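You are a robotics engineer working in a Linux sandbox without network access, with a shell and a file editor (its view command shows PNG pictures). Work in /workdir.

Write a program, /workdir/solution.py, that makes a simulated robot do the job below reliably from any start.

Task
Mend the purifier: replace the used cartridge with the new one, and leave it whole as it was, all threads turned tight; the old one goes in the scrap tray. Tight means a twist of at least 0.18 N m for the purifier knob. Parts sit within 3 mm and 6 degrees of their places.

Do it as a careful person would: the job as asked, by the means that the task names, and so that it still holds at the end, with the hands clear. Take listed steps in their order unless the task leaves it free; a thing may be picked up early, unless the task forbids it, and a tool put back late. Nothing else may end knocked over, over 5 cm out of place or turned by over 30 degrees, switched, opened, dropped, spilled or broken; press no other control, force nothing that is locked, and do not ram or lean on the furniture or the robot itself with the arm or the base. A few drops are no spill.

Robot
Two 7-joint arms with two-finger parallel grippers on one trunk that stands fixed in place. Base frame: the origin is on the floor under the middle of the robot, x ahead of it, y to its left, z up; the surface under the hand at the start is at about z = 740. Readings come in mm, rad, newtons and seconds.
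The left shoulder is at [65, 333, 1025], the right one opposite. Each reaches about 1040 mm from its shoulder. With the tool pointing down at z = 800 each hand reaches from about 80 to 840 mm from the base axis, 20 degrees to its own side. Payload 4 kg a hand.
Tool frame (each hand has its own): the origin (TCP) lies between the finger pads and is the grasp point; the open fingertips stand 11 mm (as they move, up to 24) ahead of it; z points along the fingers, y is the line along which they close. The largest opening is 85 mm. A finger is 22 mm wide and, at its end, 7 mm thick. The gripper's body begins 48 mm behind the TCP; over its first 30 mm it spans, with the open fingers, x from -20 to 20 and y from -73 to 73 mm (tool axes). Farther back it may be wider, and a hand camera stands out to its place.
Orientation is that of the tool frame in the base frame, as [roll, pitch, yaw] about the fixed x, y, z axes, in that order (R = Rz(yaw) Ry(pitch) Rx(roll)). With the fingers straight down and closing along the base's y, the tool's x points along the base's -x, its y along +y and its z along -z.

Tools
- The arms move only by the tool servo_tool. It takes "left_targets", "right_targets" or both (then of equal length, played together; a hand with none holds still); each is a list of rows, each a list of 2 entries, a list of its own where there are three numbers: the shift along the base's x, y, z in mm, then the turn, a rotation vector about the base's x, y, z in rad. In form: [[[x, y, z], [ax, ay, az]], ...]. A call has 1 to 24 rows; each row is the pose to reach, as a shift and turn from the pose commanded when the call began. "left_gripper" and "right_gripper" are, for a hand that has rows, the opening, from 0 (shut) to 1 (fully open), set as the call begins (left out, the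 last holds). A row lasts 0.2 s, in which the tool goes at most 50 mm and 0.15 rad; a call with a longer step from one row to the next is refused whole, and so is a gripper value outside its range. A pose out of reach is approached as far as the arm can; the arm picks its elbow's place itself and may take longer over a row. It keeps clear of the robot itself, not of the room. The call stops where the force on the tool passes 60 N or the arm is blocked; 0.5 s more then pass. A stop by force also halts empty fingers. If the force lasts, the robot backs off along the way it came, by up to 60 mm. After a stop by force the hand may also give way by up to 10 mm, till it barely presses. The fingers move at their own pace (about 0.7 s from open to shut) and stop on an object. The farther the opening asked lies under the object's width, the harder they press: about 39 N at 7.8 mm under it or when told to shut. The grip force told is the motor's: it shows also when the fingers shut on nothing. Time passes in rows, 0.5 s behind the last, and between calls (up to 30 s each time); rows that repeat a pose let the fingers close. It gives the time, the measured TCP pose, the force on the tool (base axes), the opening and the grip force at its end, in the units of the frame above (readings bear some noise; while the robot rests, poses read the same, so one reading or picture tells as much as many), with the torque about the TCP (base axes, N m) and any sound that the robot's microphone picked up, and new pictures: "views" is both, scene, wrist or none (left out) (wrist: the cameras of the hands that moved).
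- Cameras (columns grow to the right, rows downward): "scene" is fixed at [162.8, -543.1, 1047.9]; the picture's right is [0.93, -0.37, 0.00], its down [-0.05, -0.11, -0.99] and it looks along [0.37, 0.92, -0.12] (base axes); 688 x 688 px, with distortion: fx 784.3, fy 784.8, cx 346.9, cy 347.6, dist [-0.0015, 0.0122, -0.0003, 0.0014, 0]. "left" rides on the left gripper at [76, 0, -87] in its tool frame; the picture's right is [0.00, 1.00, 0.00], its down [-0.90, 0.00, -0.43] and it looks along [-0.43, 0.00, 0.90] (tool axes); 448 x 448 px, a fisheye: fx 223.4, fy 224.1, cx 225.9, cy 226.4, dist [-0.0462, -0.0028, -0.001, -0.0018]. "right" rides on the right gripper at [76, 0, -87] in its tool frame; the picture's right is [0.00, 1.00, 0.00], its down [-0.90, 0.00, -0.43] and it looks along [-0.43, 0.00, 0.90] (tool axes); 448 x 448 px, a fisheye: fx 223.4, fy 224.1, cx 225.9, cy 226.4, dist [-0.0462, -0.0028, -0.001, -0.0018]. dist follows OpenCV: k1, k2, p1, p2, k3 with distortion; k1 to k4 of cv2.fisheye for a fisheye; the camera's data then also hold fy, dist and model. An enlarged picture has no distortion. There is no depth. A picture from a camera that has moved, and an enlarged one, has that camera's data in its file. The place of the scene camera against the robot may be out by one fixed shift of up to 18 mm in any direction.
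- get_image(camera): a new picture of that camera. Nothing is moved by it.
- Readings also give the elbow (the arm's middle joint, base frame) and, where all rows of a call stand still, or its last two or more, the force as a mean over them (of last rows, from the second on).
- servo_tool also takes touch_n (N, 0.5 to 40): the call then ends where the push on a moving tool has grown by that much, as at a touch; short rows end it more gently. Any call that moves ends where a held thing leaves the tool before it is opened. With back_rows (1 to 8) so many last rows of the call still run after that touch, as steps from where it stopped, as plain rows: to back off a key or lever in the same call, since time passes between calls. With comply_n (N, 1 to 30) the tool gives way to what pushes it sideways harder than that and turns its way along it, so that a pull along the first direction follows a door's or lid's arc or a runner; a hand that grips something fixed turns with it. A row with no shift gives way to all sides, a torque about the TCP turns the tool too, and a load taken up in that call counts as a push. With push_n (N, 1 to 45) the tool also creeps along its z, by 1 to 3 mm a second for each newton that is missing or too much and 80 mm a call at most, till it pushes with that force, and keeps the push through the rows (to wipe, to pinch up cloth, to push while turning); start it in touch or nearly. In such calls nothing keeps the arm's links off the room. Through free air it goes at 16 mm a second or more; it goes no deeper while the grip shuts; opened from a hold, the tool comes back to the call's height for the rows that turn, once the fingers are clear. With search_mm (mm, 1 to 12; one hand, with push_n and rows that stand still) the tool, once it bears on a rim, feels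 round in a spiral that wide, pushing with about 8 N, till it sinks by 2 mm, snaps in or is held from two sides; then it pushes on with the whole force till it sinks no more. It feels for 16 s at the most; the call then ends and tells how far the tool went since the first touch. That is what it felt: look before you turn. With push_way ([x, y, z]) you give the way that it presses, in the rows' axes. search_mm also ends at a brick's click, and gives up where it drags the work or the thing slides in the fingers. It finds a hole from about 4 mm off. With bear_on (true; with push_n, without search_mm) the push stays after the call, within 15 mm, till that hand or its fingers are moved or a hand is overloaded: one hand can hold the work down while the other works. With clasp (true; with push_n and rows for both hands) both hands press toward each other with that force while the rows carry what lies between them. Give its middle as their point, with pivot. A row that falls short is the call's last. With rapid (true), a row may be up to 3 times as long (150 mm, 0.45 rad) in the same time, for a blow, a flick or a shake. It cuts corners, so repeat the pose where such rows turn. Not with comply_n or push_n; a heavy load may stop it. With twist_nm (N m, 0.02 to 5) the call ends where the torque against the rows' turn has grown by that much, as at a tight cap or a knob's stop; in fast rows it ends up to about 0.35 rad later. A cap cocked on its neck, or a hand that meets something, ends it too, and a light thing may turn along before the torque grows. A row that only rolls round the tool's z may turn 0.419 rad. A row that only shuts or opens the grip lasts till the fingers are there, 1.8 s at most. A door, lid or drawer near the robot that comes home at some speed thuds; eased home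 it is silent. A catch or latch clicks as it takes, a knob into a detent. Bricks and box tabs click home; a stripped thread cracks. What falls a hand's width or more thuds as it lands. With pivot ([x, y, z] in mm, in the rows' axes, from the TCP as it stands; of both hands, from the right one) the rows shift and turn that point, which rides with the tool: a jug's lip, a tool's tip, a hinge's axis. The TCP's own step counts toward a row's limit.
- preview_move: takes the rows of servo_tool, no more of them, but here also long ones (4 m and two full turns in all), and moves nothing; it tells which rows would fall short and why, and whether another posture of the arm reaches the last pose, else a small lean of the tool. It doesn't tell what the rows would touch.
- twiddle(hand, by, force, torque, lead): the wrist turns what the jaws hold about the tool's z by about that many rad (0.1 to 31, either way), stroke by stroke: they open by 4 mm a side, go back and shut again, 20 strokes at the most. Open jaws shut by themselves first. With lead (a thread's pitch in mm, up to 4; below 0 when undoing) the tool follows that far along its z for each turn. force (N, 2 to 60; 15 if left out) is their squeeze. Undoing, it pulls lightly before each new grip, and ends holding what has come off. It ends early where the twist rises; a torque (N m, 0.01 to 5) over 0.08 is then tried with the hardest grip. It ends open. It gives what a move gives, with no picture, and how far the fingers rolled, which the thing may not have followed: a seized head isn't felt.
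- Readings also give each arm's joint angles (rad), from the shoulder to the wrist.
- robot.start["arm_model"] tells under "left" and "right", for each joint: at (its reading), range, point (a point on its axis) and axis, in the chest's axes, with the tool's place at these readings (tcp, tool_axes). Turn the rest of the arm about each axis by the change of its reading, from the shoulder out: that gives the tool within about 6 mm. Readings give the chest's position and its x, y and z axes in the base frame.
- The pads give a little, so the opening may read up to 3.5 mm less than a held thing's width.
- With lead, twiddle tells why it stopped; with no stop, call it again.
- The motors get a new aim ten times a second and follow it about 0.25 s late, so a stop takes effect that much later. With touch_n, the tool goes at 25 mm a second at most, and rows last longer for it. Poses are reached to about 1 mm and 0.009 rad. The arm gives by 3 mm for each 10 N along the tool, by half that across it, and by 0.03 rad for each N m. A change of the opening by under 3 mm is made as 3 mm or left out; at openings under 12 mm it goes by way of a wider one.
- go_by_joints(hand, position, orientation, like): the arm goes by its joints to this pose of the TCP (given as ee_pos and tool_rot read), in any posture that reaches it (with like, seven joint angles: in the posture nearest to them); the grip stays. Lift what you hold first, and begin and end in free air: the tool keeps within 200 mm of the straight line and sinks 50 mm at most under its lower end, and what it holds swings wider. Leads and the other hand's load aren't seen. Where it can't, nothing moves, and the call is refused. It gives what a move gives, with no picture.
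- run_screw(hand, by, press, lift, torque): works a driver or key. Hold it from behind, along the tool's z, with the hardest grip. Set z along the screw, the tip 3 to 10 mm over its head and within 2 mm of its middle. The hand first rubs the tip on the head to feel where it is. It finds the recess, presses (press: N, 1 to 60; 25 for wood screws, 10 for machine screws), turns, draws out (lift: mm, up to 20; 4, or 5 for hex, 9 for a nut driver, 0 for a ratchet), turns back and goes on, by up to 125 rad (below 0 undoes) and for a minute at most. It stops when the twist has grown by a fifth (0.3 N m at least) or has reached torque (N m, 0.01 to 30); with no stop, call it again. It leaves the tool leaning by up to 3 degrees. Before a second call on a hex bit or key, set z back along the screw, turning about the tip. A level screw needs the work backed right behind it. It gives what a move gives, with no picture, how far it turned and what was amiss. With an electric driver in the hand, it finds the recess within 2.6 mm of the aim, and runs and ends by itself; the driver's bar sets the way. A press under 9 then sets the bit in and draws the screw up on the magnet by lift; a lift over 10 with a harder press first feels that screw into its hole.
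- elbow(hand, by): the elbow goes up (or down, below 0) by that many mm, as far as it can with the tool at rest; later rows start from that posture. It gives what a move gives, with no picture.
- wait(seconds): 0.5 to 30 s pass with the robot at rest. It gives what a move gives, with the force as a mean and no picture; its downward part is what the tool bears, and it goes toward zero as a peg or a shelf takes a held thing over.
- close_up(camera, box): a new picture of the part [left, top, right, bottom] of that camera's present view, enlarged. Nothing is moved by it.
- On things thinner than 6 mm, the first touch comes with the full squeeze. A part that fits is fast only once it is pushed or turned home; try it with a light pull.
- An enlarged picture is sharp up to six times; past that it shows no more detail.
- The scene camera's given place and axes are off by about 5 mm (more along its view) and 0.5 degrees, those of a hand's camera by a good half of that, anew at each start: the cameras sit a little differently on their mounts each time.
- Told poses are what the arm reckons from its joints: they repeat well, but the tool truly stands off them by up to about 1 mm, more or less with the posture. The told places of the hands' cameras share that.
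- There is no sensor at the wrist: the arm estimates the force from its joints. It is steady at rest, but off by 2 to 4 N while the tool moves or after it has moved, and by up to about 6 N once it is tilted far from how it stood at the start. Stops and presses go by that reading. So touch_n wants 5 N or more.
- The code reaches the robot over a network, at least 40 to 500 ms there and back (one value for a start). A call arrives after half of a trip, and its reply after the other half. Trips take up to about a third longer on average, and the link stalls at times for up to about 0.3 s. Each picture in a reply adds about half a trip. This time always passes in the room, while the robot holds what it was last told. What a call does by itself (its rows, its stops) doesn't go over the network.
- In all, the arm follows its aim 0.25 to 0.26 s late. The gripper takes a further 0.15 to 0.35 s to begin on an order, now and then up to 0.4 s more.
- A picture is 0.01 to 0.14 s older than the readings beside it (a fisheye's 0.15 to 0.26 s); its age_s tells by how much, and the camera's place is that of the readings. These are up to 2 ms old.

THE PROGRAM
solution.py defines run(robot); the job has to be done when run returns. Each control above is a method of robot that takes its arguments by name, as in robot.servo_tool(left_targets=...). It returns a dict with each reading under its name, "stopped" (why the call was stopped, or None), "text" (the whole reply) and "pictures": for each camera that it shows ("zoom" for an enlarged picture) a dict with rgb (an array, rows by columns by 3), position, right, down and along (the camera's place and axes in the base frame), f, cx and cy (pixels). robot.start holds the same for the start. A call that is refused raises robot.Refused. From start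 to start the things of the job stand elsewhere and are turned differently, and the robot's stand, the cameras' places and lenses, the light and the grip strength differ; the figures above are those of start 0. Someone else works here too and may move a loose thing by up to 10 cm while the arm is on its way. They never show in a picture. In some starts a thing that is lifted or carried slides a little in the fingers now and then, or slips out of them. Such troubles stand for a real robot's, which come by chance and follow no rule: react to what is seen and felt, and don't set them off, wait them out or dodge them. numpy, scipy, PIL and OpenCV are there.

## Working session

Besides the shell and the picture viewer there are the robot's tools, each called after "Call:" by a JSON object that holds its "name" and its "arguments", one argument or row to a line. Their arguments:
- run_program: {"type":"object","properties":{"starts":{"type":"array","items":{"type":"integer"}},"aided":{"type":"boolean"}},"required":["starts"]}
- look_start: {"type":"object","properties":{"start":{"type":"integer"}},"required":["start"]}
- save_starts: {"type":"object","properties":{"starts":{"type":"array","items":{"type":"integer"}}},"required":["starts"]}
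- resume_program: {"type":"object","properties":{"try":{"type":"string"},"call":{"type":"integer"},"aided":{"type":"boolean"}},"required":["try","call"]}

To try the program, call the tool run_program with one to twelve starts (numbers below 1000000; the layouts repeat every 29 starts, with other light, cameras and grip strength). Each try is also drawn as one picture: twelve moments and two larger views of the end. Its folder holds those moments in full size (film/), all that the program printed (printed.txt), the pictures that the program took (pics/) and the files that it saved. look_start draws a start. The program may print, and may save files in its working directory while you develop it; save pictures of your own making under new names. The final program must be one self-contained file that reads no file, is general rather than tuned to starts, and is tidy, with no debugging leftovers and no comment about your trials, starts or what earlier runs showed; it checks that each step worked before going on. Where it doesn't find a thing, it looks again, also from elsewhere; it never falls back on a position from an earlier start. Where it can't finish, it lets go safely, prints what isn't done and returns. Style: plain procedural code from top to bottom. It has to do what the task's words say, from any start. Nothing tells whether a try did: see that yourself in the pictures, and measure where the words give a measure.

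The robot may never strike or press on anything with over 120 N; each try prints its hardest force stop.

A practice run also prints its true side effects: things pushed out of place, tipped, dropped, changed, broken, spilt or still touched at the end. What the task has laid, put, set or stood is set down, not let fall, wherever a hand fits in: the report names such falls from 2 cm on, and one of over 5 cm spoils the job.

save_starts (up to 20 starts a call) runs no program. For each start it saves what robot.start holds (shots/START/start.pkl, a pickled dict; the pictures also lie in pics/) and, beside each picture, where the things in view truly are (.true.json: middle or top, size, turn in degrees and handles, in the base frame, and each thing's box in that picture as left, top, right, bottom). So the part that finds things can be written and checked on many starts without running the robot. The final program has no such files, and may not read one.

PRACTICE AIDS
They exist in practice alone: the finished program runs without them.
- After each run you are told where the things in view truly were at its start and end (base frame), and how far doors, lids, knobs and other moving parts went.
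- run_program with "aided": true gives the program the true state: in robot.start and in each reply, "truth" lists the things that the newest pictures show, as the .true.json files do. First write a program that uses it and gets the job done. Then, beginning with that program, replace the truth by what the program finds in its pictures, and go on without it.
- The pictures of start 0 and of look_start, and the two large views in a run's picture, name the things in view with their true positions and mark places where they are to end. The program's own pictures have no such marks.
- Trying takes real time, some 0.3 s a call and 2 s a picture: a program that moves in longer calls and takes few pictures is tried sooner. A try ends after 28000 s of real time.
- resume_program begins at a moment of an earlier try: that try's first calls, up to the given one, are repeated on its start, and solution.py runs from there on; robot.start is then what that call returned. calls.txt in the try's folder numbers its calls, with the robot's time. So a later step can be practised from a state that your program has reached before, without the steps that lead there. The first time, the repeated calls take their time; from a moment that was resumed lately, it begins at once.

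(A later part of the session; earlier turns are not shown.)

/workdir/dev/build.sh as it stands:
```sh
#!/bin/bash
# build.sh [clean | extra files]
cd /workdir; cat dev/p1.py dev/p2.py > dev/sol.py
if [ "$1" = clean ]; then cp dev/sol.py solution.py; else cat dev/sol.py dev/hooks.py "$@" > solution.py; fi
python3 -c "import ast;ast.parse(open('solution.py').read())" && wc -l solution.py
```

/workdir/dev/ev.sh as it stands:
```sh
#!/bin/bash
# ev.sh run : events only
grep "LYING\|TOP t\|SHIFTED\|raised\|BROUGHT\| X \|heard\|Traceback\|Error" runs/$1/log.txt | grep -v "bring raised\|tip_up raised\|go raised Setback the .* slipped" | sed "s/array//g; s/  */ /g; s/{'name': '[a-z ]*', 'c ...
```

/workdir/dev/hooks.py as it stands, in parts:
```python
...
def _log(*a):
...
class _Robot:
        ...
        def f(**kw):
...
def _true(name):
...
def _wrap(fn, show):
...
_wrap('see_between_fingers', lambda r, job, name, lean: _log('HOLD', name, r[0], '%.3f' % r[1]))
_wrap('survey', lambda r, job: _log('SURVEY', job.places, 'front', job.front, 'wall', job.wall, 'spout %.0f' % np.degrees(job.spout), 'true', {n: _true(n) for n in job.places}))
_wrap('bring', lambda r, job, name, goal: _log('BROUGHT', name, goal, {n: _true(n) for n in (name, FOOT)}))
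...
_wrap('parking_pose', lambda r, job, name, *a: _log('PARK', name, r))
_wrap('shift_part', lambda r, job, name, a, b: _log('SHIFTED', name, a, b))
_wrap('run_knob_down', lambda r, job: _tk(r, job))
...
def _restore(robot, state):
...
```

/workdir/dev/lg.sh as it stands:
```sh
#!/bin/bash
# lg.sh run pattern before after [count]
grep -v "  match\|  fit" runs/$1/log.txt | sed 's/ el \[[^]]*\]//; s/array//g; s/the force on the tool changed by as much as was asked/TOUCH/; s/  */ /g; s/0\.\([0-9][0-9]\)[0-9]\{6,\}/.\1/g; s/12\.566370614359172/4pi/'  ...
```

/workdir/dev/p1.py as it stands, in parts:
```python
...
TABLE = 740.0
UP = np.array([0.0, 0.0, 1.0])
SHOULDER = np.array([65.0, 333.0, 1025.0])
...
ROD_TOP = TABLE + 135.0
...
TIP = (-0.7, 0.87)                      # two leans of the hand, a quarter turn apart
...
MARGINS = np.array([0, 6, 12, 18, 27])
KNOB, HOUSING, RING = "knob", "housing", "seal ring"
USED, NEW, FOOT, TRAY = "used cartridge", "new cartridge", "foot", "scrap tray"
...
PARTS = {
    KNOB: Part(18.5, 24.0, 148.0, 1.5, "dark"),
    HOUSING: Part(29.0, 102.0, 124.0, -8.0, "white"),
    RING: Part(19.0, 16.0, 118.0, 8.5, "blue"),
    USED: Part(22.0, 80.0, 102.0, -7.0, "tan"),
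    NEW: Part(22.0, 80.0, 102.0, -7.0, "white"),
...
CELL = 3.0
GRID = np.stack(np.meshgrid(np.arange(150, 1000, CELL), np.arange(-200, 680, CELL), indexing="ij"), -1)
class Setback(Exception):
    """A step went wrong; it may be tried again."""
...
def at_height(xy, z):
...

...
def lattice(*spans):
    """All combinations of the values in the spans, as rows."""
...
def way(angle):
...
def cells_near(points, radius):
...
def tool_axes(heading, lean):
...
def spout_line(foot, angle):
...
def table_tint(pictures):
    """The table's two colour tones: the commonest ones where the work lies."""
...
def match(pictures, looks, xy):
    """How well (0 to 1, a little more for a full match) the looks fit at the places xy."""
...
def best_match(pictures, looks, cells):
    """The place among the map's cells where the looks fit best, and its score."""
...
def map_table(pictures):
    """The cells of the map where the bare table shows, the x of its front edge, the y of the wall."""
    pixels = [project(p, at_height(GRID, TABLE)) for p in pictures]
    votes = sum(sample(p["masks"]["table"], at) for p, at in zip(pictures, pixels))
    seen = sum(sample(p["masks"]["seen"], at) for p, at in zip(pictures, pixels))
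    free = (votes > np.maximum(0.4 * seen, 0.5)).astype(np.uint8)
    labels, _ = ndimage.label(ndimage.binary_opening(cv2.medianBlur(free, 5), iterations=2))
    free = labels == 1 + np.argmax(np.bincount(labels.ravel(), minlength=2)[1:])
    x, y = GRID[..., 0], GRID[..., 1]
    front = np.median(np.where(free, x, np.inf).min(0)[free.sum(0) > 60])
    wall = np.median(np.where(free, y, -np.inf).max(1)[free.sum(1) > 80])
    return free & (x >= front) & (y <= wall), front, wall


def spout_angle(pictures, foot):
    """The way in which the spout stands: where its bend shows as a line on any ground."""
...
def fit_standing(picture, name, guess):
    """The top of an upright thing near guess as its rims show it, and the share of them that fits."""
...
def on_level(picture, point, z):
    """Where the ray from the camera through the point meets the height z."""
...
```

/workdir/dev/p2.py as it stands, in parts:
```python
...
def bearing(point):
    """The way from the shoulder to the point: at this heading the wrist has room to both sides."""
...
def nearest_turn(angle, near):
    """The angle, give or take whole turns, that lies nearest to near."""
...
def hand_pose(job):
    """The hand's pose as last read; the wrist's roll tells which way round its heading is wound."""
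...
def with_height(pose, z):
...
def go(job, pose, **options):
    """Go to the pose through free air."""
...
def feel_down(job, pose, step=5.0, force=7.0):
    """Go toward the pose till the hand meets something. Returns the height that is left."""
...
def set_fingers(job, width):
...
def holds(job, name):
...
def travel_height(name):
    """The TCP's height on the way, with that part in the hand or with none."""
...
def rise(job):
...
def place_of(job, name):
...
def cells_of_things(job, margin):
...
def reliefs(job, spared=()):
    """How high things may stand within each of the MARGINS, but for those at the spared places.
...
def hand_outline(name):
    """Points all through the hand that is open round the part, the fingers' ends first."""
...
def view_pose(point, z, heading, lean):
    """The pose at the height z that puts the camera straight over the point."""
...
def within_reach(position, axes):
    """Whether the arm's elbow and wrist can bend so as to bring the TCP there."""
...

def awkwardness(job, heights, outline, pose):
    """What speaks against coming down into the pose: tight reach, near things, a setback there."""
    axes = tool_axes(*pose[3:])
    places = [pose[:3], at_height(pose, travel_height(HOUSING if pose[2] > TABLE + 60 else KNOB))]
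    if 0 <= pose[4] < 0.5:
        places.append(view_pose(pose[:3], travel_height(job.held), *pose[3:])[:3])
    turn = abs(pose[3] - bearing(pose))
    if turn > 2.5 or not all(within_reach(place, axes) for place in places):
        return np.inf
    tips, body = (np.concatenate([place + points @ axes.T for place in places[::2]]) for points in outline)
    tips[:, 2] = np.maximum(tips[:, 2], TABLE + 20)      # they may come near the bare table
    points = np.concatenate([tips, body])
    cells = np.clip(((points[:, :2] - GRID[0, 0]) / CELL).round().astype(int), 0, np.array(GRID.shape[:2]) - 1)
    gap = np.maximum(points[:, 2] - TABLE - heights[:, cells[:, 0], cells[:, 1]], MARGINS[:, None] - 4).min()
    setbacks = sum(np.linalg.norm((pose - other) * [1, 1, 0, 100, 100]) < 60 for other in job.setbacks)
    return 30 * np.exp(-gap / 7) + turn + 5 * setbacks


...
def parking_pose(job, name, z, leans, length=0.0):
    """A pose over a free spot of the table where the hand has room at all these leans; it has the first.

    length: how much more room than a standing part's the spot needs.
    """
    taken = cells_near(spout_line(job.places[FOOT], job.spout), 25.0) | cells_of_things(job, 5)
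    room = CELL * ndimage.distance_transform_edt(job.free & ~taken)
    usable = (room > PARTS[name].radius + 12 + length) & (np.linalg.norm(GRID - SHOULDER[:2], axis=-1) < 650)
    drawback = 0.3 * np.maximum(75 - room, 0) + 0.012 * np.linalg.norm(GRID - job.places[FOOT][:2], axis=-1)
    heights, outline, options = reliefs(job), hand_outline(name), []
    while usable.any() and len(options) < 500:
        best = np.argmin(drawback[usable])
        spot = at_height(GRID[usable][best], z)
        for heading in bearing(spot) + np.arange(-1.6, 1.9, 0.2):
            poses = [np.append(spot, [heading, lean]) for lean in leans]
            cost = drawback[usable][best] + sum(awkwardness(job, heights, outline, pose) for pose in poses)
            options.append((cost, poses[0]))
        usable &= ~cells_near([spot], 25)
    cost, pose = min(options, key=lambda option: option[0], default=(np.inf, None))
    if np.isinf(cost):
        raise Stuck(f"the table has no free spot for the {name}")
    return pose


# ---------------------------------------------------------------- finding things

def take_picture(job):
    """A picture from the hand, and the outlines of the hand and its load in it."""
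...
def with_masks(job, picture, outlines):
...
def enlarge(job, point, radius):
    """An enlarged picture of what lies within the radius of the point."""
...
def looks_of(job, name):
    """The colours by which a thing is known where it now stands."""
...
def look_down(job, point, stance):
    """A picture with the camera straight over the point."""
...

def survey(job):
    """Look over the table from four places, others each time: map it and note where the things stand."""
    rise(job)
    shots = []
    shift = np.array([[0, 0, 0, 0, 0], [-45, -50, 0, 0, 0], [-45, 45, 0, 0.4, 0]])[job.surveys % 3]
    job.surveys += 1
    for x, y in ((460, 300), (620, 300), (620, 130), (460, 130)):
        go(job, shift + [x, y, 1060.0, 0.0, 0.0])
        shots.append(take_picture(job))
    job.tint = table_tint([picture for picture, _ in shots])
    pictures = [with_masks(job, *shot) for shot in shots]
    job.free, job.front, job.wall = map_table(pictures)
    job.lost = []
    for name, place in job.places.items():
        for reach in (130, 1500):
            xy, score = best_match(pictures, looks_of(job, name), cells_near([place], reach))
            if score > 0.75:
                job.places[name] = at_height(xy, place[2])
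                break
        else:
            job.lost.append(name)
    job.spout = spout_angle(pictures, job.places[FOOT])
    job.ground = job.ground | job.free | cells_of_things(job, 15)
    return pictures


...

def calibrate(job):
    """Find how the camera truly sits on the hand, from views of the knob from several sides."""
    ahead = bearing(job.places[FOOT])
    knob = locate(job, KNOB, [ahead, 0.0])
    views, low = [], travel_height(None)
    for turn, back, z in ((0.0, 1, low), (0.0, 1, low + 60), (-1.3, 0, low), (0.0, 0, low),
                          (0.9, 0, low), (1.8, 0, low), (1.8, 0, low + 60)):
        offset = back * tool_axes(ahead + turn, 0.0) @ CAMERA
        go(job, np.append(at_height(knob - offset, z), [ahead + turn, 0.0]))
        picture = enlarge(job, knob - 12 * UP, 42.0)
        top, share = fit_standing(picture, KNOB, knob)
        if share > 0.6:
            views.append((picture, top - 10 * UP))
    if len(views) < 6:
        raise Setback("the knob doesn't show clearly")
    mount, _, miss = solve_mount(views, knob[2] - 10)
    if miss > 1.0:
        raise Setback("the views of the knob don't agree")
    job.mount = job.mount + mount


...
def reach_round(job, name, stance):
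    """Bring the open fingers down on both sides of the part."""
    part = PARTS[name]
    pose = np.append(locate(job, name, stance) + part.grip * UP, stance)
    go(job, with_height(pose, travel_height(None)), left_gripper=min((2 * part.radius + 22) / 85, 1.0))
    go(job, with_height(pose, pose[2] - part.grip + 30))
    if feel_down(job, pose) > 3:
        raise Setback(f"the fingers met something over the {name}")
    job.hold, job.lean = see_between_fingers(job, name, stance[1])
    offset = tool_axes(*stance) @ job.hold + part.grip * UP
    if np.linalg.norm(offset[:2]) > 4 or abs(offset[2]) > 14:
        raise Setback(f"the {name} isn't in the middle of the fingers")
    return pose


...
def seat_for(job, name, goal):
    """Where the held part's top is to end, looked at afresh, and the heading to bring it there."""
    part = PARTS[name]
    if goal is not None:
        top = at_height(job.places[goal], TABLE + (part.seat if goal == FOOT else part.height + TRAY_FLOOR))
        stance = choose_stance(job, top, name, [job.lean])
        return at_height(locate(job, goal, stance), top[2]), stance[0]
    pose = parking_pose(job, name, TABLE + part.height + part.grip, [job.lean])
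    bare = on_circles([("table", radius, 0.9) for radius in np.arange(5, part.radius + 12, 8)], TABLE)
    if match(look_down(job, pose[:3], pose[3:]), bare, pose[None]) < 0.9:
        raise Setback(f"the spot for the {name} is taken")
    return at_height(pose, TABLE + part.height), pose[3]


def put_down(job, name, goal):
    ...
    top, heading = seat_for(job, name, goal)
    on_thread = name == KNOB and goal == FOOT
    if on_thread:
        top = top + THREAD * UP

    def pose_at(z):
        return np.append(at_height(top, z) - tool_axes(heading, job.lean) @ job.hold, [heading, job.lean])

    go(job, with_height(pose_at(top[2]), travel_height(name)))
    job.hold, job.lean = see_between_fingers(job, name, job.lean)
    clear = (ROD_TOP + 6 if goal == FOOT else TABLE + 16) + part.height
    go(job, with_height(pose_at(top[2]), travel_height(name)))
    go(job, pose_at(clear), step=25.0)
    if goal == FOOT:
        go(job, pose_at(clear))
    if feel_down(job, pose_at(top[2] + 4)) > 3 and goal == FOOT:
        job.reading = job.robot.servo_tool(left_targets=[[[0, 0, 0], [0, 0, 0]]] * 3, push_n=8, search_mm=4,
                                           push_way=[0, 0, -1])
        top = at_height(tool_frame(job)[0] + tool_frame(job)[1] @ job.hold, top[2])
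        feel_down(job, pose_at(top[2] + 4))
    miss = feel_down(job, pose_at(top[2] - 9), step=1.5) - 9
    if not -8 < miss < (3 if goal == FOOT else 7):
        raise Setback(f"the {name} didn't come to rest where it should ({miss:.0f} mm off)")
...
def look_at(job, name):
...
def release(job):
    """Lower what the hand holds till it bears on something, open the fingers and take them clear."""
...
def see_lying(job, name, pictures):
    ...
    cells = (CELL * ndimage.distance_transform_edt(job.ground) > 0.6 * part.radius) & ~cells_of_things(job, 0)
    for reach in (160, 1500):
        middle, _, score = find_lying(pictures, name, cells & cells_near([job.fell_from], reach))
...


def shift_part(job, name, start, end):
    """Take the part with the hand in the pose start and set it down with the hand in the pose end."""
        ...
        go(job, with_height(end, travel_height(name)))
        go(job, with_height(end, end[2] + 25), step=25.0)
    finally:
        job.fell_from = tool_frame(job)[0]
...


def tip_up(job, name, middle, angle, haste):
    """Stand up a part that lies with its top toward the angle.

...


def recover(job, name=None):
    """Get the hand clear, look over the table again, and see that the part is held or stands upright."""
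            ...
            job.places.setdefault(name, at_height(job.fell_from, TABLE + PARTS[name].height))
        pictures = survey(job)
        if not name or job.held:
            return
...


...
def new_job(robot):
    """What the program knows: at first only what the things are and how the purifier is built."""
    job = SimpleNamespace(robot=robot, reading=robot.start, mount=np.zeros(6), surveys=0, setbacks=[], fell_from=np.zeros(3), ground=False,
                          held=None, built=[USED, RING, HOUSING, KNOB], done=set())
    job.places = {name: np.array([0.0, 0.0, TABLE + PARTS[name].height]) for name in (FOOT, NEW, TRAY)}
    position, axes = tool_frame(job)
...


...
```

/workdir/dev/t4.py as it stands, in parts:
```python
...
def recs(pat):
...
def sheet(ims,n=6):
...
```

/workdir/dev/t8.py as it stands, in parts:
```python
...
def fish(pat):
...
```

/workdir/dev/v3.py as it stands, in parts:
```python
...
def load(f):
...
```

View /workdir/dev/a.png

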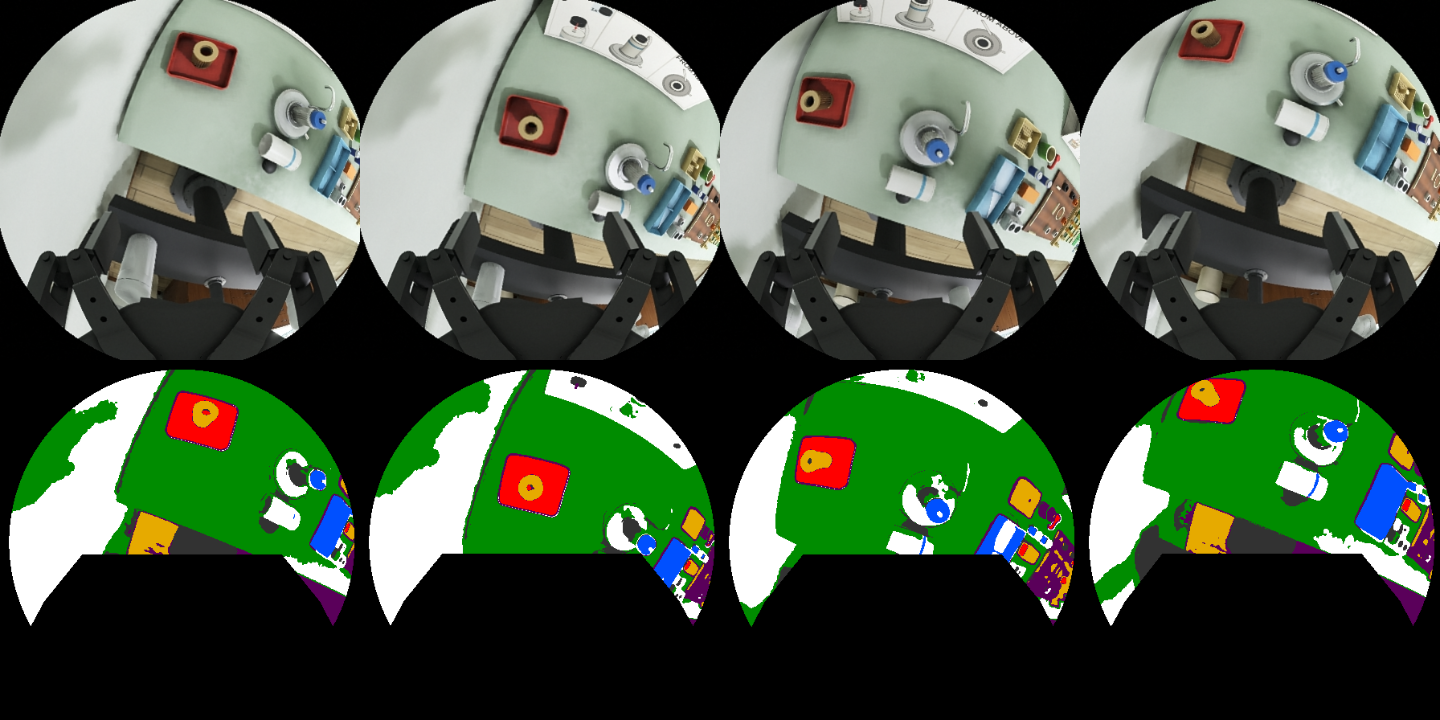

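```bash
cd /workdir && python3 - <<'EOF'
s=open('dev/p2.py').read()
def rep(a,b,n=1):
    global s
    assert s.count(a)>=1,a
    s=s.replace(a,b)
def block(a,b,new):
    global s
    i=s.index(a); j=s.index(b,i); s=s[:i]+new+s[j:]
block('def awkwardness(','# ---------------------------------------------------------------- finding things','''def cell_index(points):
    cells = ((points[:, :2] - GRID[0, 0]) / CELL).round().astype(int)
    return tuple(np.clip(cells, 0, np.array(GRID.shape[:2]) - 1).T)


def clearance(heights, outline, position, axes):
    """The gap between the hand and the nearest thing; below 0 where they would meet."""
    tips, body = (position + points @ axes.T for points in outline)
    tips[:, 2] = np.maximum(tips[:, 2], TABLE + 20)      # they may come near the bare table
    points = np.concatenate([tips, body])
    rows, columns = cell_index(points)
    return np.maximum(points[:, 2] - TABLE - heights[:, rows, columns], MARGINS[:, None] - 4).min()


def awkwardness(job, heights, outline, pose):
    """What speaks against coming down into the pose: near things, a turned wrist, a setback there.

    It is infinite if the arm doesn't reach, or if there is no room even at the height of travel.
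    """
    axes, turn = tool_axes(*pose[3:]), abs(pose[3] - bearing(pose))
    places = [pose[:3], at_height(pose, travel_height(job.held))]
    if 0 <= pose[4] < 0.5:
        places.append(view_pose(pose[:3], travel_height(job.held), *pose[3:])[:3])
    highest = at_height(pose, travel_height(HOUSING if pose[2] > TABLE + 60 else KNOB))
    if turn > 2.5 or not all(within_reach(place, axes) for place in places + [highest]):
        return np.inf
    gaps = [clearance(heights, outline, place, axes) for place in places]
    if min(gaps[1:]) < 0:
        return np.inf
    setbacks = sum(np.linalg.norm((pose - other) * [1, 1, 0, 100, 100]) < 60 for other in job.setbacks)
    return 30 * np.exp(-min(gaps) / 7) + turn + 5 * setbacks


def cheapest(options, complaint):
    """The rest of the option (cost, ...) that costs least."""
    best = min(options, key=lambda option: option[0], default=[np.inf])
    if np.isinf(best[0]):
        raise Setback(complaint)
    return best[1:]


def choose_stance(job, top, name, leans=(0.0, 0.15, 0.3, 0.45)):
    """Heading and lean for handling the part with its top there."""
    heights, outline, point = reliefs(job, [top]), hand_outline(name), top + PARTS[name].grip * UP
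    options = [(awkwardness(job, heights, outline, np.append(point, [heading, lean])) + 20 * abs(lean), heading, lean)
               for heading, lean in lattice(bearing(top) + np.arange(-1.6, 1.9, 0.1), leans)]
    return cheapest(options, f"the {name} is out of reach")


def parking_pose(job, name, grips, half_length=0.0):
    """A pose for setting the part on a free spot, with the first of the grips; all of them have room there.

    A grip is (how far the TCP is ahead of the part's middle, its height, the lean). A part that is
    to lie reaches half_length both ways along the heading.
    """
    taken = cells_near(spout_line(job.places[FOOT], job.spout), 25.0) | cells_of_things(job, 5)
    room = CELL * ndimage.distance_transform_edt(job.free & ~taken)
    usable = (room > PARTS[name].radius + 12) & (np.linalg.norm(GRID - SHOULDER[:2], axis=-1) < 650)
    drawback = 0.3 * np.maximum(75 - room, 0) + 0.012 * np.linalg.norm(GRID - job.places[FOOT][:2], axis=-1)
    heights, outline, options = reliefs(job), hand_outline(name), []
    while usable.any() and len(options) < 500:
        best = np.argmin(drawback[usable])
        spot = at_height(GRID[usable][best], 0)
        for heading in bearing(spot) + np.arange(-1.6, 1.9, 0.2):
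            if room[cell_index(spot + np.outer([-half_length, half_length], way(heading)))].min() > PARTS[name].radius:
                poses = [np.append(spot + ahead * way(heading) + z * UP, [heading, lean]) for ahead, z, lean in grips]
                cost = drawback[usable][best] + sum(awkwardness(job, heights, outline, pose) for pose in poses)
                options.append((cost, poses[0]))
        usable &= ~cells_near([spot], 25)
    return cheapest(options, f"the table has no free spot for the {name}")[0]


''')
block('def survey(job):','def calibrate(job):','''def survey(job, sought):
    """Look over the table from four places, others each time: map it and note where the things stand.

    The sought things may be anywhere, the others are near their last places.
    """
    rise(job)
    shots = []
    shift = np.array([[0, 0, 0, 0, 0], [-45, -50, 0, 0, 0], [-45, 45, 0, 0.4, 0]])[job.surveys % 3]
    job.surveys += 1
    for x, y in ((460, 300), (620, 300), (620, 130), (460, 130)):
        go(job, shift + [x, y, 1060.0, 0.0, 0.0])
        shots.append(take_picture(job))
    job.tint = table_tint([picture for picture, _ in shots])
    pictures = [with_masks(job, *shot) for shot in shots]
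    free, front, wall = map_table(pictures)
    job.front, job.wall = max(job.front, front), min(job.wall, wall)
    table = (GRID[..., 0] >= job.front) & (GRID[..., 1] <= job.wall)
    job.free = free & table
    job.ground = (job.ground | free) & table
    job.lost = []
    for name, place in job.places.items():
        for reach in (130, 1500) if name in sought else (130,):
            xy, score = best_match(pictures, looks_of(job, name), job.ground & cells_near([place], reach))
            if score > 0.75:
                job.places[name] = at_height(xy, place[2])
                break
        else:
            job.lost.append(name)
    job.spout = spout_angle(pictures, job.places[FOOT])
    return pictures


def locate(job, name, stance):
    """Measure where a thing stands, with the camera straight over it."""
    base = FOOT if name in job.built else name
    looks = looks_of(job, base)
    for _ in range(3):
        expected = job.places[base]
        pictures = look_down(job, expected, stance)
        xy, score = best_match(pictures, looks, cells_near([expected], 40))
        if score < 0.6:
            break
        job.places[base] = at_height(xy, expected[2])
        if np.linalg.norm(xy - expected[:2]) > 15:
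            continue
        if name == TRAY:
            return job.places[TRAY]
        guess = place_of(job, name)
        picture = enlarge(job, guess, PARTS[name].radius + 18)
        top, share = fit_standing(picture, name, guess)
        if share > 0.55 and abs(top[2] - guess[2]) < 15 and match(pictures, looks, top[None]) > 0.55:
            top = on_level(picture, top, guess[2])
            job.places[base] = at_height(top, expected[2])
            return top
    raise Setback(f"the {name} doesn't show where it was")


''')
rep('''    go(job, with_height(pose, pose[2] - part.grip + 30))
''','')
rep("parking_pose(job, name, TABLE + part.height + part.grip, [job.lean])","parking_pose(job, name, [(0.0, TABLE + part.height + part.grip, job.lean)])")
rep('''    clear = (ROD_TOP + 6 if goal == FOOT else TABLE + 16) + part.height
    go(job, with_height(pose_at(top[2]), travel_height(name)))
    go(job, pose_at(clear), step=25.0)
    if goal == FOOT:
        go(job, pose_at(clear))
''','''    go(job, with_height(pose_at(top[2]), travel_height(name)))
    if goal == FOOT:
        for _ in range(2):
            go(job, pose_at(ROD_TOP + 6 + part.height), step=10.0)
''')
rep('''    survey(job)
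    if job.lost:
        raise Setback(f"the {job.lost[0]} doesn't show")
''','''    survey(job, job.places)
    if job.lost:
        raise Setback(f"the {job.lost[0]} doesn't show")
    job.ground = job.free | cells_of_things(job, 15)
''')
rep('''        go(job, with_height(end, end[2] + 25), step=25.0)
''','')
block('    heights, outline, options = reliefs(job), hand_outline(name), []\n    for side','def recover(','''    near_top = high - part.height / 2
    heights, outline, options = reliefs(job), hand_outline(name), []
    for side, leans in ((1, TIP), (-1, TIP[::-1])):
        heading = nearest_turn(angle + (side < 0) * np.pi, bearing(middle))
        plain = lattice(np.linspace(-0.7, 0.7, 5) * (part.height / 2 - 5), [0.0, -0.25, 0.25])
        for shift, lean in [(near_top, leans[0]), *plain]:
            pose = np.append(at_height(middle + shift * way(angle), TABLE + low), [heading, lean])
            cost = awkwardness(job, heights, outline, pose)
            cost = 2 * cost - haste if lean == leans[0] else cost + 5 * abs(lean) + 0.02 * abs(shift)
            options.append((cost, pose, shift, side, leans))
    start, shift, side, leans = cheapest(options, f"the {name} lies out of reach")
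    if start[4] == leans[0]:
        end = parking_pose(job, name, [(0.0, TABLE + high, leans[1])])
    else:
        grips = [(side * shift, TABLE + low, start[4]), (side * near_top, TABLE + low, leans[0])]
        end = parking_pose(job, name, grips, part.height / 2)
    shift_part(job, name, start, end)
    job.fell_from = end[:3] - 80 * side * way(end[3])
    job.places[name] = at_height(end, TABLE + part.height)


''')
rep("pictures = survey(job)\n","pictures = survey(job, [name])\n")
rep("fell_from=np.zeros(3), ground=False,\n","fell_from=np.zeros(3),\n                          ground=True, front=-np.inf, wall=np.inf,\n")
open('dev/p2.py','w').write(s)
s=open('dev/p1.py').read()
rep('''    wall = np.median(np.where(free, y, -np.inf).max(1)[free.sum(1) > 80])
    return free & (x >= front) & (y <= wall), front, wall''','''    wall = np.percentile(np.where(free, y, -np.inf).max(1)[free.sum(1) > 80], 25)    # its shadows look green
    return free, front, wall''')
open('dev/p1.py','w').write(s)
s=open('dev/hooks.py').read()
rep("_wrap('survey', lambda r, job:","_wrap('survey', lambda r, job, *a:")
open('dev/hooks.py','w').write(s)
EOF
dev/build.sh dev/x6.py; cat > dev/t15.py <<'EOF'
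from t8 import *
for d in sorted(glob.glob('runs/01[78]_*')+glob.glob('runs/014_*')+glob.glob('runs/026_*')):
    try: F=[f for f in pickle.load(open(d+'/fish.pkl','rb')) if abs(f['tcp'][0][2]-1060)<3]
    except Exception: continue
    out=[]
    for i in range(0,len(F)-3,4):
        job=SimpleNamespace(tint=table_tint([f['shot'][0] for f in F[i:i+4]])); pics=[with_masks(job,*f['shot']) for f in F[i:i+4]]
        out.append('%d/%d'%map_table(pics)[1:])
    print(d[5:],*out)
EOF
python3 dev/t15.py
```

```text
1177 solution.py
014_start0 312/541 318/544
014_start16 348/487
014_start27 399/607 399/598
014_start3 312/493
014_start4 342/544 348/544 348/547 348/544 348/544
014_start6 312/490
017_start31 315/487
017_start45 348/487
018_start33 345/553 348/544 348/544 348/544 348/544 348/544 348/544
018_start34 348/490 348/487 351/490 348/490
018_start37 399/487 396/490 399/493 396/493 396/490 399/493
018_start38 312/547 273/541 252/544 318/541 273/541 252/544
018_start39 345/496 348/490 348/502 348/496 348/493 348/502 348/496
018_start41 399/496 399/493 399/496 399/493 399/493 399/496
018_start42 315/493 297/490 297/493 315/490 297/490 297/493
018_start44 312/487 300/487 300/490 315/487 297/487
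026_start39 348/505 348/511 348/493 348/490 348/499 348/502
```

Call:
{"name": "resume_program", "arguments": {
  "try": "018_start38",
  "call": 136,
  "aided": true
}}

```text
start 38: the program ran to its end; ended at 715 s after 164 calls; force stops 0; side effects: none; picture: runs/027_start38/film.png
truly, at the start (base frame, mm): purifier foot middle [470.0, 113.0, 808.0], turned -108.0 degrees; new cartridge middle [617.0, 217.0, 780.0], turned -111.0 degrees; purifier housing middle [458.0, 125.0, 813.0], turned -108.0 degrees; purifier knob middle [458.0, 125.0, 876.0], turned -108.0 degrees; scrap tray top [430.0, 354.0, 744.0], turned -64.0 degrees; water basin middle [447.0, -65.0, 760.0], turned -90.0 degrees; battery middle [557.0, -160.0, 765.0], turned -90.0 degrees; battery cover middle [492.0, -195.0, 755.0], turned -90.0 degrees; water pump middle [397.0, -195.0, 766.0], turned -90.0 degrees; noodle strainer middle [619.0, -65.0, 761.0], turned -90.0 degrees; battery middle [557.0, -230.0, 765.0], turned -90.0 degrees; scrap tray middle [430.0, 354.0, 755.0], turned -64.0 degrees; dipping cup middle [632.0, -168.0, 762.0], turned -90.0 degrees; pump spout middle [628.0, -237.0, 753.0], turned 80.0 degrees
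truly, at the end (base frame, mm): purifier foot middle [470.0, 112.0, 808.0], turned -108.0 degrees; new cartridge middle [458.0, 125.0, 802.0], turned 169.0 degrees; seal ring middle [589.0, 416.0, 748.0], turned -42.0 degrees; purifier housing middle [597.0, 52.0, 791.0], turned -114.0 degrees; purifier knob middle [595.0, 319.0, 752.0], turned 41.0 degrees; used cartridge middle [432.0, 355.0, 784.0], turned -72.0 degrees; scrap tray top [430.0, 354.0, 744.0], turned -64.0 degrees; scrap tray middle [430.0, 354.0, 755.0], turned -64.0 degrees; water basin middle [447.0, -65.0, 760.0], turned -90.0 degrees; noodle strainer middle [619.0, -65.0, 761.0], turned -90.0 degrees; water pump middle [397.0, -195.0, 766.0], turned -90.0 degrees; leaflet middle [761.0, 215.0, 873.0], turned -91.0 degrees; battery cover middle [492.0, -195.0, 755.0], turned -90.0 degrees; battery middle [557.0, -160.0, 765.0], turned -90.0 degrees; battery middle [557.0, -230.0, 765.0], turned -90.0 degrees; dipping cup middle [632.0, -168.0, 762.0], turned -90.0 degrees
Setback: test
Setback: the new cartridge slipped out of the fingers
```

```bash
cd /workdir; dev/ev.sh 027_start38
```

```text
 21 433.1 locate raised Setback the new cartridge doesn't show where it was
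 21 433.1 LYING new cartridge [594.29 171.9 762. ] 68 1.04  [594.0, 171.0, 762.0], 'yaw': -22.0, 'tilt': 90
 23 437.1 LYING new cartridge [593.06 171.74 762. ] 67 1.05  [594.0, 171.0, 762.0], 'yaw': -22.0, 'tilt': 90
 23 437.1 TOP toward 247
 36 482.8 SHIFTED new cartridge [597.75 183.05 770. 1.18 -0.25] [324.23 116.19 770. -2.06 -0.25]
 53 501.8 locate raised Setback the new cartridge doesn't show where it was
 53 501.8 LYING new cartridge [327.94 125.71 762. ] 62 1.05  [331.0, 127.0, 761.0], 'yaw': 152.0, 'tilt': 90
 55 505.5 LYING new cartridge [331.65 126.99 762. ] 63 1.05  [331.0, 127.0, 761.0], 'yaw': 152.0, 'tilt': 90
 55 505.5 TOP toward 63
 62 526.5 shift_part raised Setback the new cartridge slipped out of the fingers
 80 543.5 locate raised Setback the new cartridge doesn't show where it was
 80 543.5 LYING new cartridge [344.65 92.78 762. ] 58 1.05  [346.0, 96.0, 762.0], 'yaw': 149.0, 'tilt': 90
 82 546.1 LYING new cartridge [347.2 96.41 762. ] 60 1.05  [346.0, 96.0, 762.0], 'yaw': 149.0, 'tilt': 90
 82 546.1 TOP toward 240
 96 595.3 SHIFTED new cartridge [341.04 85.83 770. -2.1 0. ] [569.68 241.25 770. 1.6 0. ]
113 612.0 locate raised Setback the new cartridge doesn't show where it was
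113 612.0 LYING new cartridge [572.05 230.79 762. ] -89 1.04  [572.0, 230.0, 762.0], 'yaw': 1.0, 'tilt': 90
115 615.2 LYING new cartridge [571.8 229.36 762. ] -88 1.05  [572.0, 230.0, 762.0], 'yaw': 1.0, 'tilt': 90
115 615.2 TOP toward 92
128 662.0 SHIFTED new cartridge [571.06 254.35 770. 1.6 -0.7 ] [549. 235. 805. -1.8 0.87]
164 714.5 BROUGHT new cartridge foot {'new cartridge': (([458., 125., 842.]), 180, 169.0)
```

```bash
cd /workdir; dev/lg.sh 027_start38 "slipped" 8 1 1 190; cat > dev/t16.py <<'EOF'
from t8 import *
ims=[]
for run in ('027_start38','021_start38'):
    R=[r for r in recs('runs/'+run) if r['name']==NEW and r['res'][1]>.5]
    print([(r['n'],round(r['res'][1],2),r['true'][1]) for r in R])
    ims+=[cv2.resize(r['pic']['rgb'][...,::-1],(370,370),interpolation=cv2.INTER_AREA) for r in R[-4:]]
sheet(ims,4)
EOF
python3 dev/t16.py
```

```text
 55 505.5 LYING new cartridge [331.65 126.99 762. ] 63 1.05 {'name': 'new cartridge', 'centre': [331.0, 127.0, 761.0], 'size': [44.0, 44.0, 80.0], 'yaw': 152.0, 'tilt': 90, 'foot_top_z': [73
 55 505.5 TOP toward 63
 55 505.5 PARK new cartridge [552. 235. 770. 1.2 0. ]
 56 511.7 servo 23 {'left_gripper': .72} [331.1, 126.7, 925.8] [3.141, 0.0, 1.096] F [-1.5, 1.7, -1.4] Tz -0.03 w 61.2 0.0 j7 -1.574 
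 57 517.1 servo 24 {'touch_n': 7.0} [331.3, 126.9, 813.1] [-3.14, 0.0, 1.096] F [-0.6, 1.0, -1.0] Tz 0.26 w 61.2 0.1 j7 -1.393 
 58 519.8 servo 10 {'touch_n': 7.0} [332.0, 126.6, 770.1] [-3.14, -0.002, 1.087] F [-2.0, 0.5, -0.5] Tz 0.0 w 61.2 0.0 j7 -1.319 
 59 521.8 servo 1 {'left_gripper': 0.0} [332.1, 126.5, 770.4] [3.142, 0.0, 1.087] F [-2.0, 0.5, -0.4] Tz -0.01 w 42.5 43.6 j7 -1.318 
 60 523.5 servo 11 [332.2, 127.4, 891.7] [3.135, 0.004, 1.087] F [-1.6, 0.1, -0.5] Tz -0.29 w 31.5 0.2 j7 -1.511 ['stopped in row 7 (left hand): the held thing left the tool']
 60 523.5 go raised Setback the new cartridge slipped out of the fingers
 61 525.2 servo 1 {'left_gripper': .75} [332.2, 127.2, 891.7] [3.138, 0.002, 1.088] F [-1.4, 0.3, -0.6] Tz -0.22 w 63.5 0.0 j7 -1.513 
[(139, np.float64(0.92), 180), (142, np.float64(0.91), 180), (145, np.float64(0.68), 180), (152, np.float64(0.78), 179), (164, np.float64(1.0), 180)]
[(132, np.float64(0.92), 0), (149, np.float64(0.92), 0), (152, np.float64(0.93), 0), (156, np.float64(0.83), 0), (163, np.float64(0.76), 1), (175, np.float64(1.0), 0)]
```

View /workdir/dev/a.png

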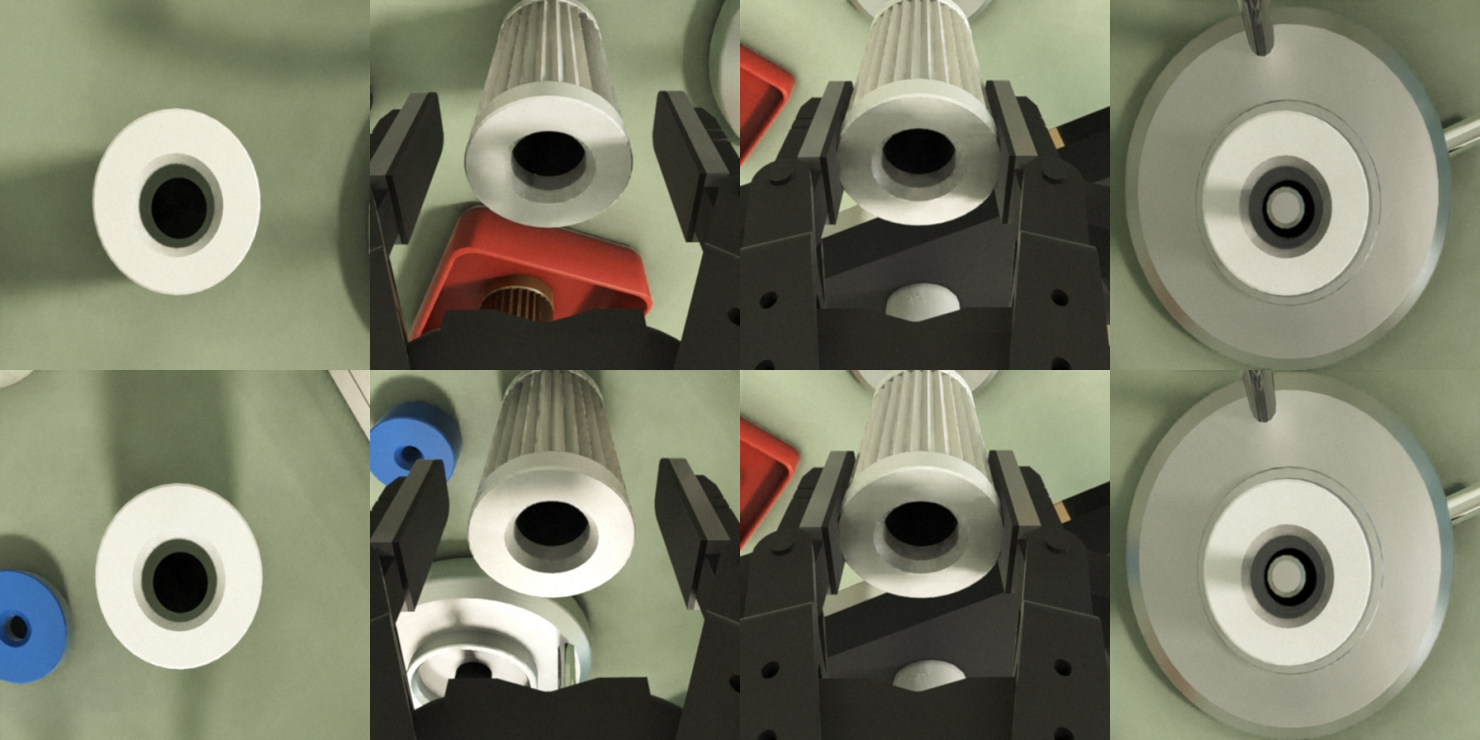

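```bash
cd /workdir && python3 - <<'EOF'
s=open('dev/p2.py').read()
def rep(a,b,n=1):
    global s
    assert s.count(a)>=1,a
    s=s.replace(a,b)
def block(a,b,new):
    global s
    i=s.index(a); j=s.index(b,i); s=s[:i]+new+s[j:]
block('def shift_part(','def tip_up(','''def shift_part(job, name, start, end, side):
    """Take the part with the hand in the pose start and set it down with the hand in the pose end.

    side: 1 if the part's top, when it lies, points along the hand's heading, else -1.
    """
    go(job, with_height(start, travel_height(None)), left_gripper=(2 * PARTS[name].radius + 18) / 85)
    if feel_down(job, start) > 4:
        raise Setback(f"the fingers met something over the {name}")
    set_fingers(job, 0.0)
    if not holds(job, name):
        raise Setback(f"the fingers didn't shut on the {name}")
    job.held = name
    try:
        rise(job)
        go(job, with_height(end, travel_height(name)))
    finally:
        pose = hand_pose(job)
        job.fell_from = pose[:3] - 80 * side * way(pose[3])
        job.places[name] = at_height(pose, TABLE + PARTS[name].height)
        release(job)


def lay_down(job, name):
    """Lay a part that stands on its head on its side."""
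    part, place = PARTS[name], job.places.pop(name)
    heights, outline = reliefs(job, [place]), hand_outline(name)
    poses = [np.append(place + 8 * way(heading) + 3 * UP, [heading, TIP[0]])
             for heading in bearing(place) + np.arange(-2.4, 2.5, 0.2)]
    start, = cheapest([(awkwardness(job, heights, outline, pose), pose) for pose in poses], f"the {name} is hemmed in")
    end = parking_pose(job, name, [(0.0, TABLE + part.radius + 8, lean) for lean in TIP[::-1]], part.height / 2)
    shift_part(job, name, start, end, 1)


''')
rep('''    shift_part(job, name, start, end)
    job.fell_from = end[:3] - 80 * side * way(end[3])
    job.places[name] = at_height(end, TABLE + part.height)
''','''    shift_part(job, name, start, end, side)
''')
rep("for reach in (160, 1500):","for reach in (200, 1500):")
open('dev/p2.py','w').write(s)
s=open('dev/hooks.py').read()
rep("lambda r, job, name, a, b: _log('SHIFTED'","lambda r, job, name, a, b, c: _log('SHIFTED'")
open('dev/hooks.py','w').write(s)
EOF
cat > dev/x7.py <<'EOF'

def _P(x, y, z): return np.array([x, y, z], float)
def _run(robot):
    st = dict(mount=np.array([1.9, 2.35, 1.18, .00489, .0036, .00348]), built=[], held=None, front=312,
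            places={FOOT: _P(458, 125, 762), TRAY: _P(431, 355, 770), USED: _P(432, 355, 824), KNOB: _P(595, 319, 764), HOUSING: _P(597, 52, 842), RING: _P(589, 416, 756), NEW: _P(617, 217, 820)})
    job = _restore(robot, st); survey(job, []); job.ground = job.free | cells_of_things(job, 15)
    for name in (KNOB, RING):
        try:
            look_at(job, name); lay_down(job, name)       # top now points against the heading; the program thinks along
            _log(' X laid', name)
            recover(job, name)
            _log(' X recovered', name, _true(name))
            reach_round(job, name, choose_stance(job, place_of(job, name), name)); rise(job)
        except Setback as e: print(name, e); release(job)
EOF
dev/build.sh dev/x7.py
```

```text
1189 solution.py
```

Call:
{"name": "resume_program", "arguments": {
  "try": "018_start38",
  "call": 127,
  "aided": true
}}

```text
start 38: the program ran to its end; ended at 764 s after 200 calls; force stops 0; side effects: none; picture: runs/028_start38/film.png
truly, at the start (base frame, mm): purifier foot middle [470.0, 113.0, 808.0], turned -108.0 degrees; new cartridge middle [617.0, 217.0, 780.0], turned -111.0 degrees; purifier housing middle [458.0, 125.0, 813.0], turned -108.0 degrees; purifier knob middle [458.0, 125.0, 876.0], turned -108.0 degrees; scrap tray top [430.0, 354.0, 744.0], turned -64.0 degrees; water basin middle [447.0, -65.0, 760.0], turned -90.0 degrees; battery middle [557.0, -160.0, 765.0], turned -90.0 degrees; battery cover middle [492.0, -195.0, 755.0], turned -90.0 degrees; water pump middle [397.0, -195.0, 766.0], turned -90.0 degrees; noodle strainer middle [619.0, -65.0, 761.0], turned -90.0 degrees; battery middle [557.0, -230.0, 765.0], turned -90.0 degrees; scrap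 tray middle [430.0, 354.0, 755.0], turned -64.0 degrees; dipping cup middle [632.0, -168.0, 762.0], turned -90.0 degrees; pump spout middle [628.0, -237.0, 753.0], turned 80.0 degrees
truly, at the end (base frame, mm): purifier foot middle [470.0, 113.0, 808.0], turned -108.0 degrees; new cartridge middle [617.0, 217.0, 780.0], turned -111.0 degrees; seal ring middle [511.0, 266.0, 759.0], turned 124.0 degrees; purifier housing middle [597.0, 52.0, 791.0], turned -114.0 degrees; purifier knob middle [595.0, 319.0, 752.0], turned 41.0 degrees; used cartridge middle [432.0, 355.0, 784.0], turned -72.0 degrees; scrap tray top [430.0, 354.0, 744.0], turned -64.0 degrees; scrap tray middle [430.0, 354.0, 755.0], turned -64.0 degrees; leaflet middle [761.0, 215.0, 873.0], turned -91.0 degrees; water basin middle [447.0, -65.0, 760.0], turned -90.0 degrees; noodle strainer middle [619.0, -65.0, 761.0], turned -90.0 degrees; water pump middle [397.0, -195.0, 766.0], turned -90.0 degrees; battery cover middle [492.0, -195.0, 755.0], turned -90.0 degrees; battery middle [557.0, -230.0, 765.0], turned -90.0 degrees; battery middle [557.0, -160.0, 765.0], turned -90.0 degrees; pump spout middle [628.0, -237.0, 753.0], turned 80.0 degrees
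knob the hand met something on its way (stopped in row 2 (left hand): the arm was blocked (forearm on something outside); the commanded pose is now the measured one)
seal ring the seal ring won't stand up
```

```bash
cd /workdir; dev/ev.sh 028_start38;  cat > dev/t16.py <<'EOF'
from t8 import *
R=[r for r in recs('runs/'+sys.argv[1]) if r['name'] in (KNOB,RING)]
print([(r['n'],float(round(r['res'][1],2)),r['true'] and r['true'][1]) for r in R])
def im(r):
    x=cv2.resize(r['pic']['rgb'][...,::-1],(250,250),interpolation=cv2.INTER_AREA); cv2.putText(x,f"{r['n']} t{r['true'] and r['true'][1]} {r['res'][1]:.2f}",(3,14),0,.5,(255,0,255),1); return x
sheet([im(r) for r in R][:18],6)
EOF
python3 dev/t16.py 028_start38
```

```text
 15 421.9 go raised Setback the hand met something on its way (stopped in row 2 (left hand): the arm was blocked (forearm on something outside); the commanded pose is now
 15 421.9 shift_part raised Setback the hand met something on its way (stopped in row 2 (left hand): the arm was blocked (forearm on something outside); the commanded pos
 33 471.4 SHIFTED seal ring [585.54 408.89 759. -2.04 -0.7 ] [360. 169. 767. -1.91 0.87]
 33 471.4 X laid seal ring
 51 490.8 locate raised Setback the seal ring doesn't show where it was
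 53 493.7 locate raised Setback the seal ring doesn't show where it was
 53 493.7 LYING seal ring [355.11 154.24 759. ] 73 1.01  [354.0, 153.0, 758.0], 'yaw': -19.0, 'tilt': 90
 55 496.7 LYING seal ring [354.56 152.86 759. ] 70 1.05  [354.0, 153.0, 758.0], 'yaw': -19.0, 'tilt': 90
 55 496.7 TOP toward 250
 67 537.3 SHIFTED seal ring [354.56 152.86 767. -1.92 0. ] [531. 238. 767. 0.6 0. ]
 84 552.0 locate raised Setback the seal ring doesn't show where it was
 86 554.3 locate raised Setback the seal ring doesn't show where it was
 86 554.3 LYING seal ring [530.33 240.1 759. ] 32 1.01  [531.0, 239.0, 759.0], 'yaw': 124.0, 'tilt': 90
 88 557.3 LYING seal ring [532.47 239.93 759. ] 32 1.05  [531.0, 239.0, 759.0], 'yaw': 124.0, 'tilt': 90
 88 557.3 TOP toward 32
100 593.1 SHIFTED seal ring [532.47 239.93 767. 0.56 0. ] [531. 241. 767. 0.61 0. ]
117 607.8 locate raised Setback the seal ring doesn't show where it was
119 610.3 locate raised Setback the seal ring doesn't show where it was
119 610.3 LYING seal ring [534.21 238.65 759. ] 32 1.01  [533.0, 237.0, 759.0], 'yaw': 126.0, 'tilt': 90
121 613.1 LYING seal ring [533.49 237.62 759. ] 35 1.05  [533.0, 237.0, 759.0], 'yaw': 126.0, 'tilt': 90
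121 613.1 TOP toward 35
133 648.8 SHIFTED seal ring [532.62 237.02 767. 0.61 0. ] [530.14 240.4 767. 0.61 0. ]
150 663.5 locate raised Setback the seal ring doesn't show where it was
152 666.0 locate raised Setback the seal ring doesn't show where it was
152 666.0 LYING seal ring [531.61 247.38 759. ] 34 1.01  [528.0, 244.0, 759.0], 'yaw': 124.0, 'tilt': 90
154 668.8 LYING seal ring [529.16 244.44 759. ] 33 1.05  [528.0, 244.0, 759.0], 'yaw': 124.0, 'tilt': 90
154 668.8 TOP toward 33
166 704.5 SHIFTED seal ring [528.28 243.86 767. 0.58 0. ] [530.13 237.41 767. 0.6 0. ]
183 719.5 locate raised Setback the seal ring doesn't show where it was
185 722.5 locate raised Setback the seal ring doesn't show where it was
185 722.5 LYING seal ring [533.24 233.72 759. ] 34 1.02  [533.0, 233.0, 759.0], 'yaw': 125.0, 'tilt': 90
187 726.1 LYING seal ring [534.66 233.13 759. ] 33 1.05  [533.0, 233.0, 759.0], 'yaw': 125.0, 'tilt': 90
187 726.1 TOP toward 33
199 762.0 SHIFTED seal ring [534.66 233.13 767. 0.58 0. ] [531. 241. 767. 0.61 0. ]
[(13, 1.0, 0), (19, 0.84, 0), (45, 0.26, 90), (48, 0.26, 90), (51, 0.22, 90), (78, 0.24, 90), (81, 0.23, 90), (84, 0.2, 90), (111, 0.24, 90), (114, 0.25, 90), (117, 0.22, 90), (144, 0.29, 90), (147, 0.21, 90), (150, 0.28, 90), (177, 0.3, 90), (180, 0.19, 90), (183, 0.24, 90)]
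```

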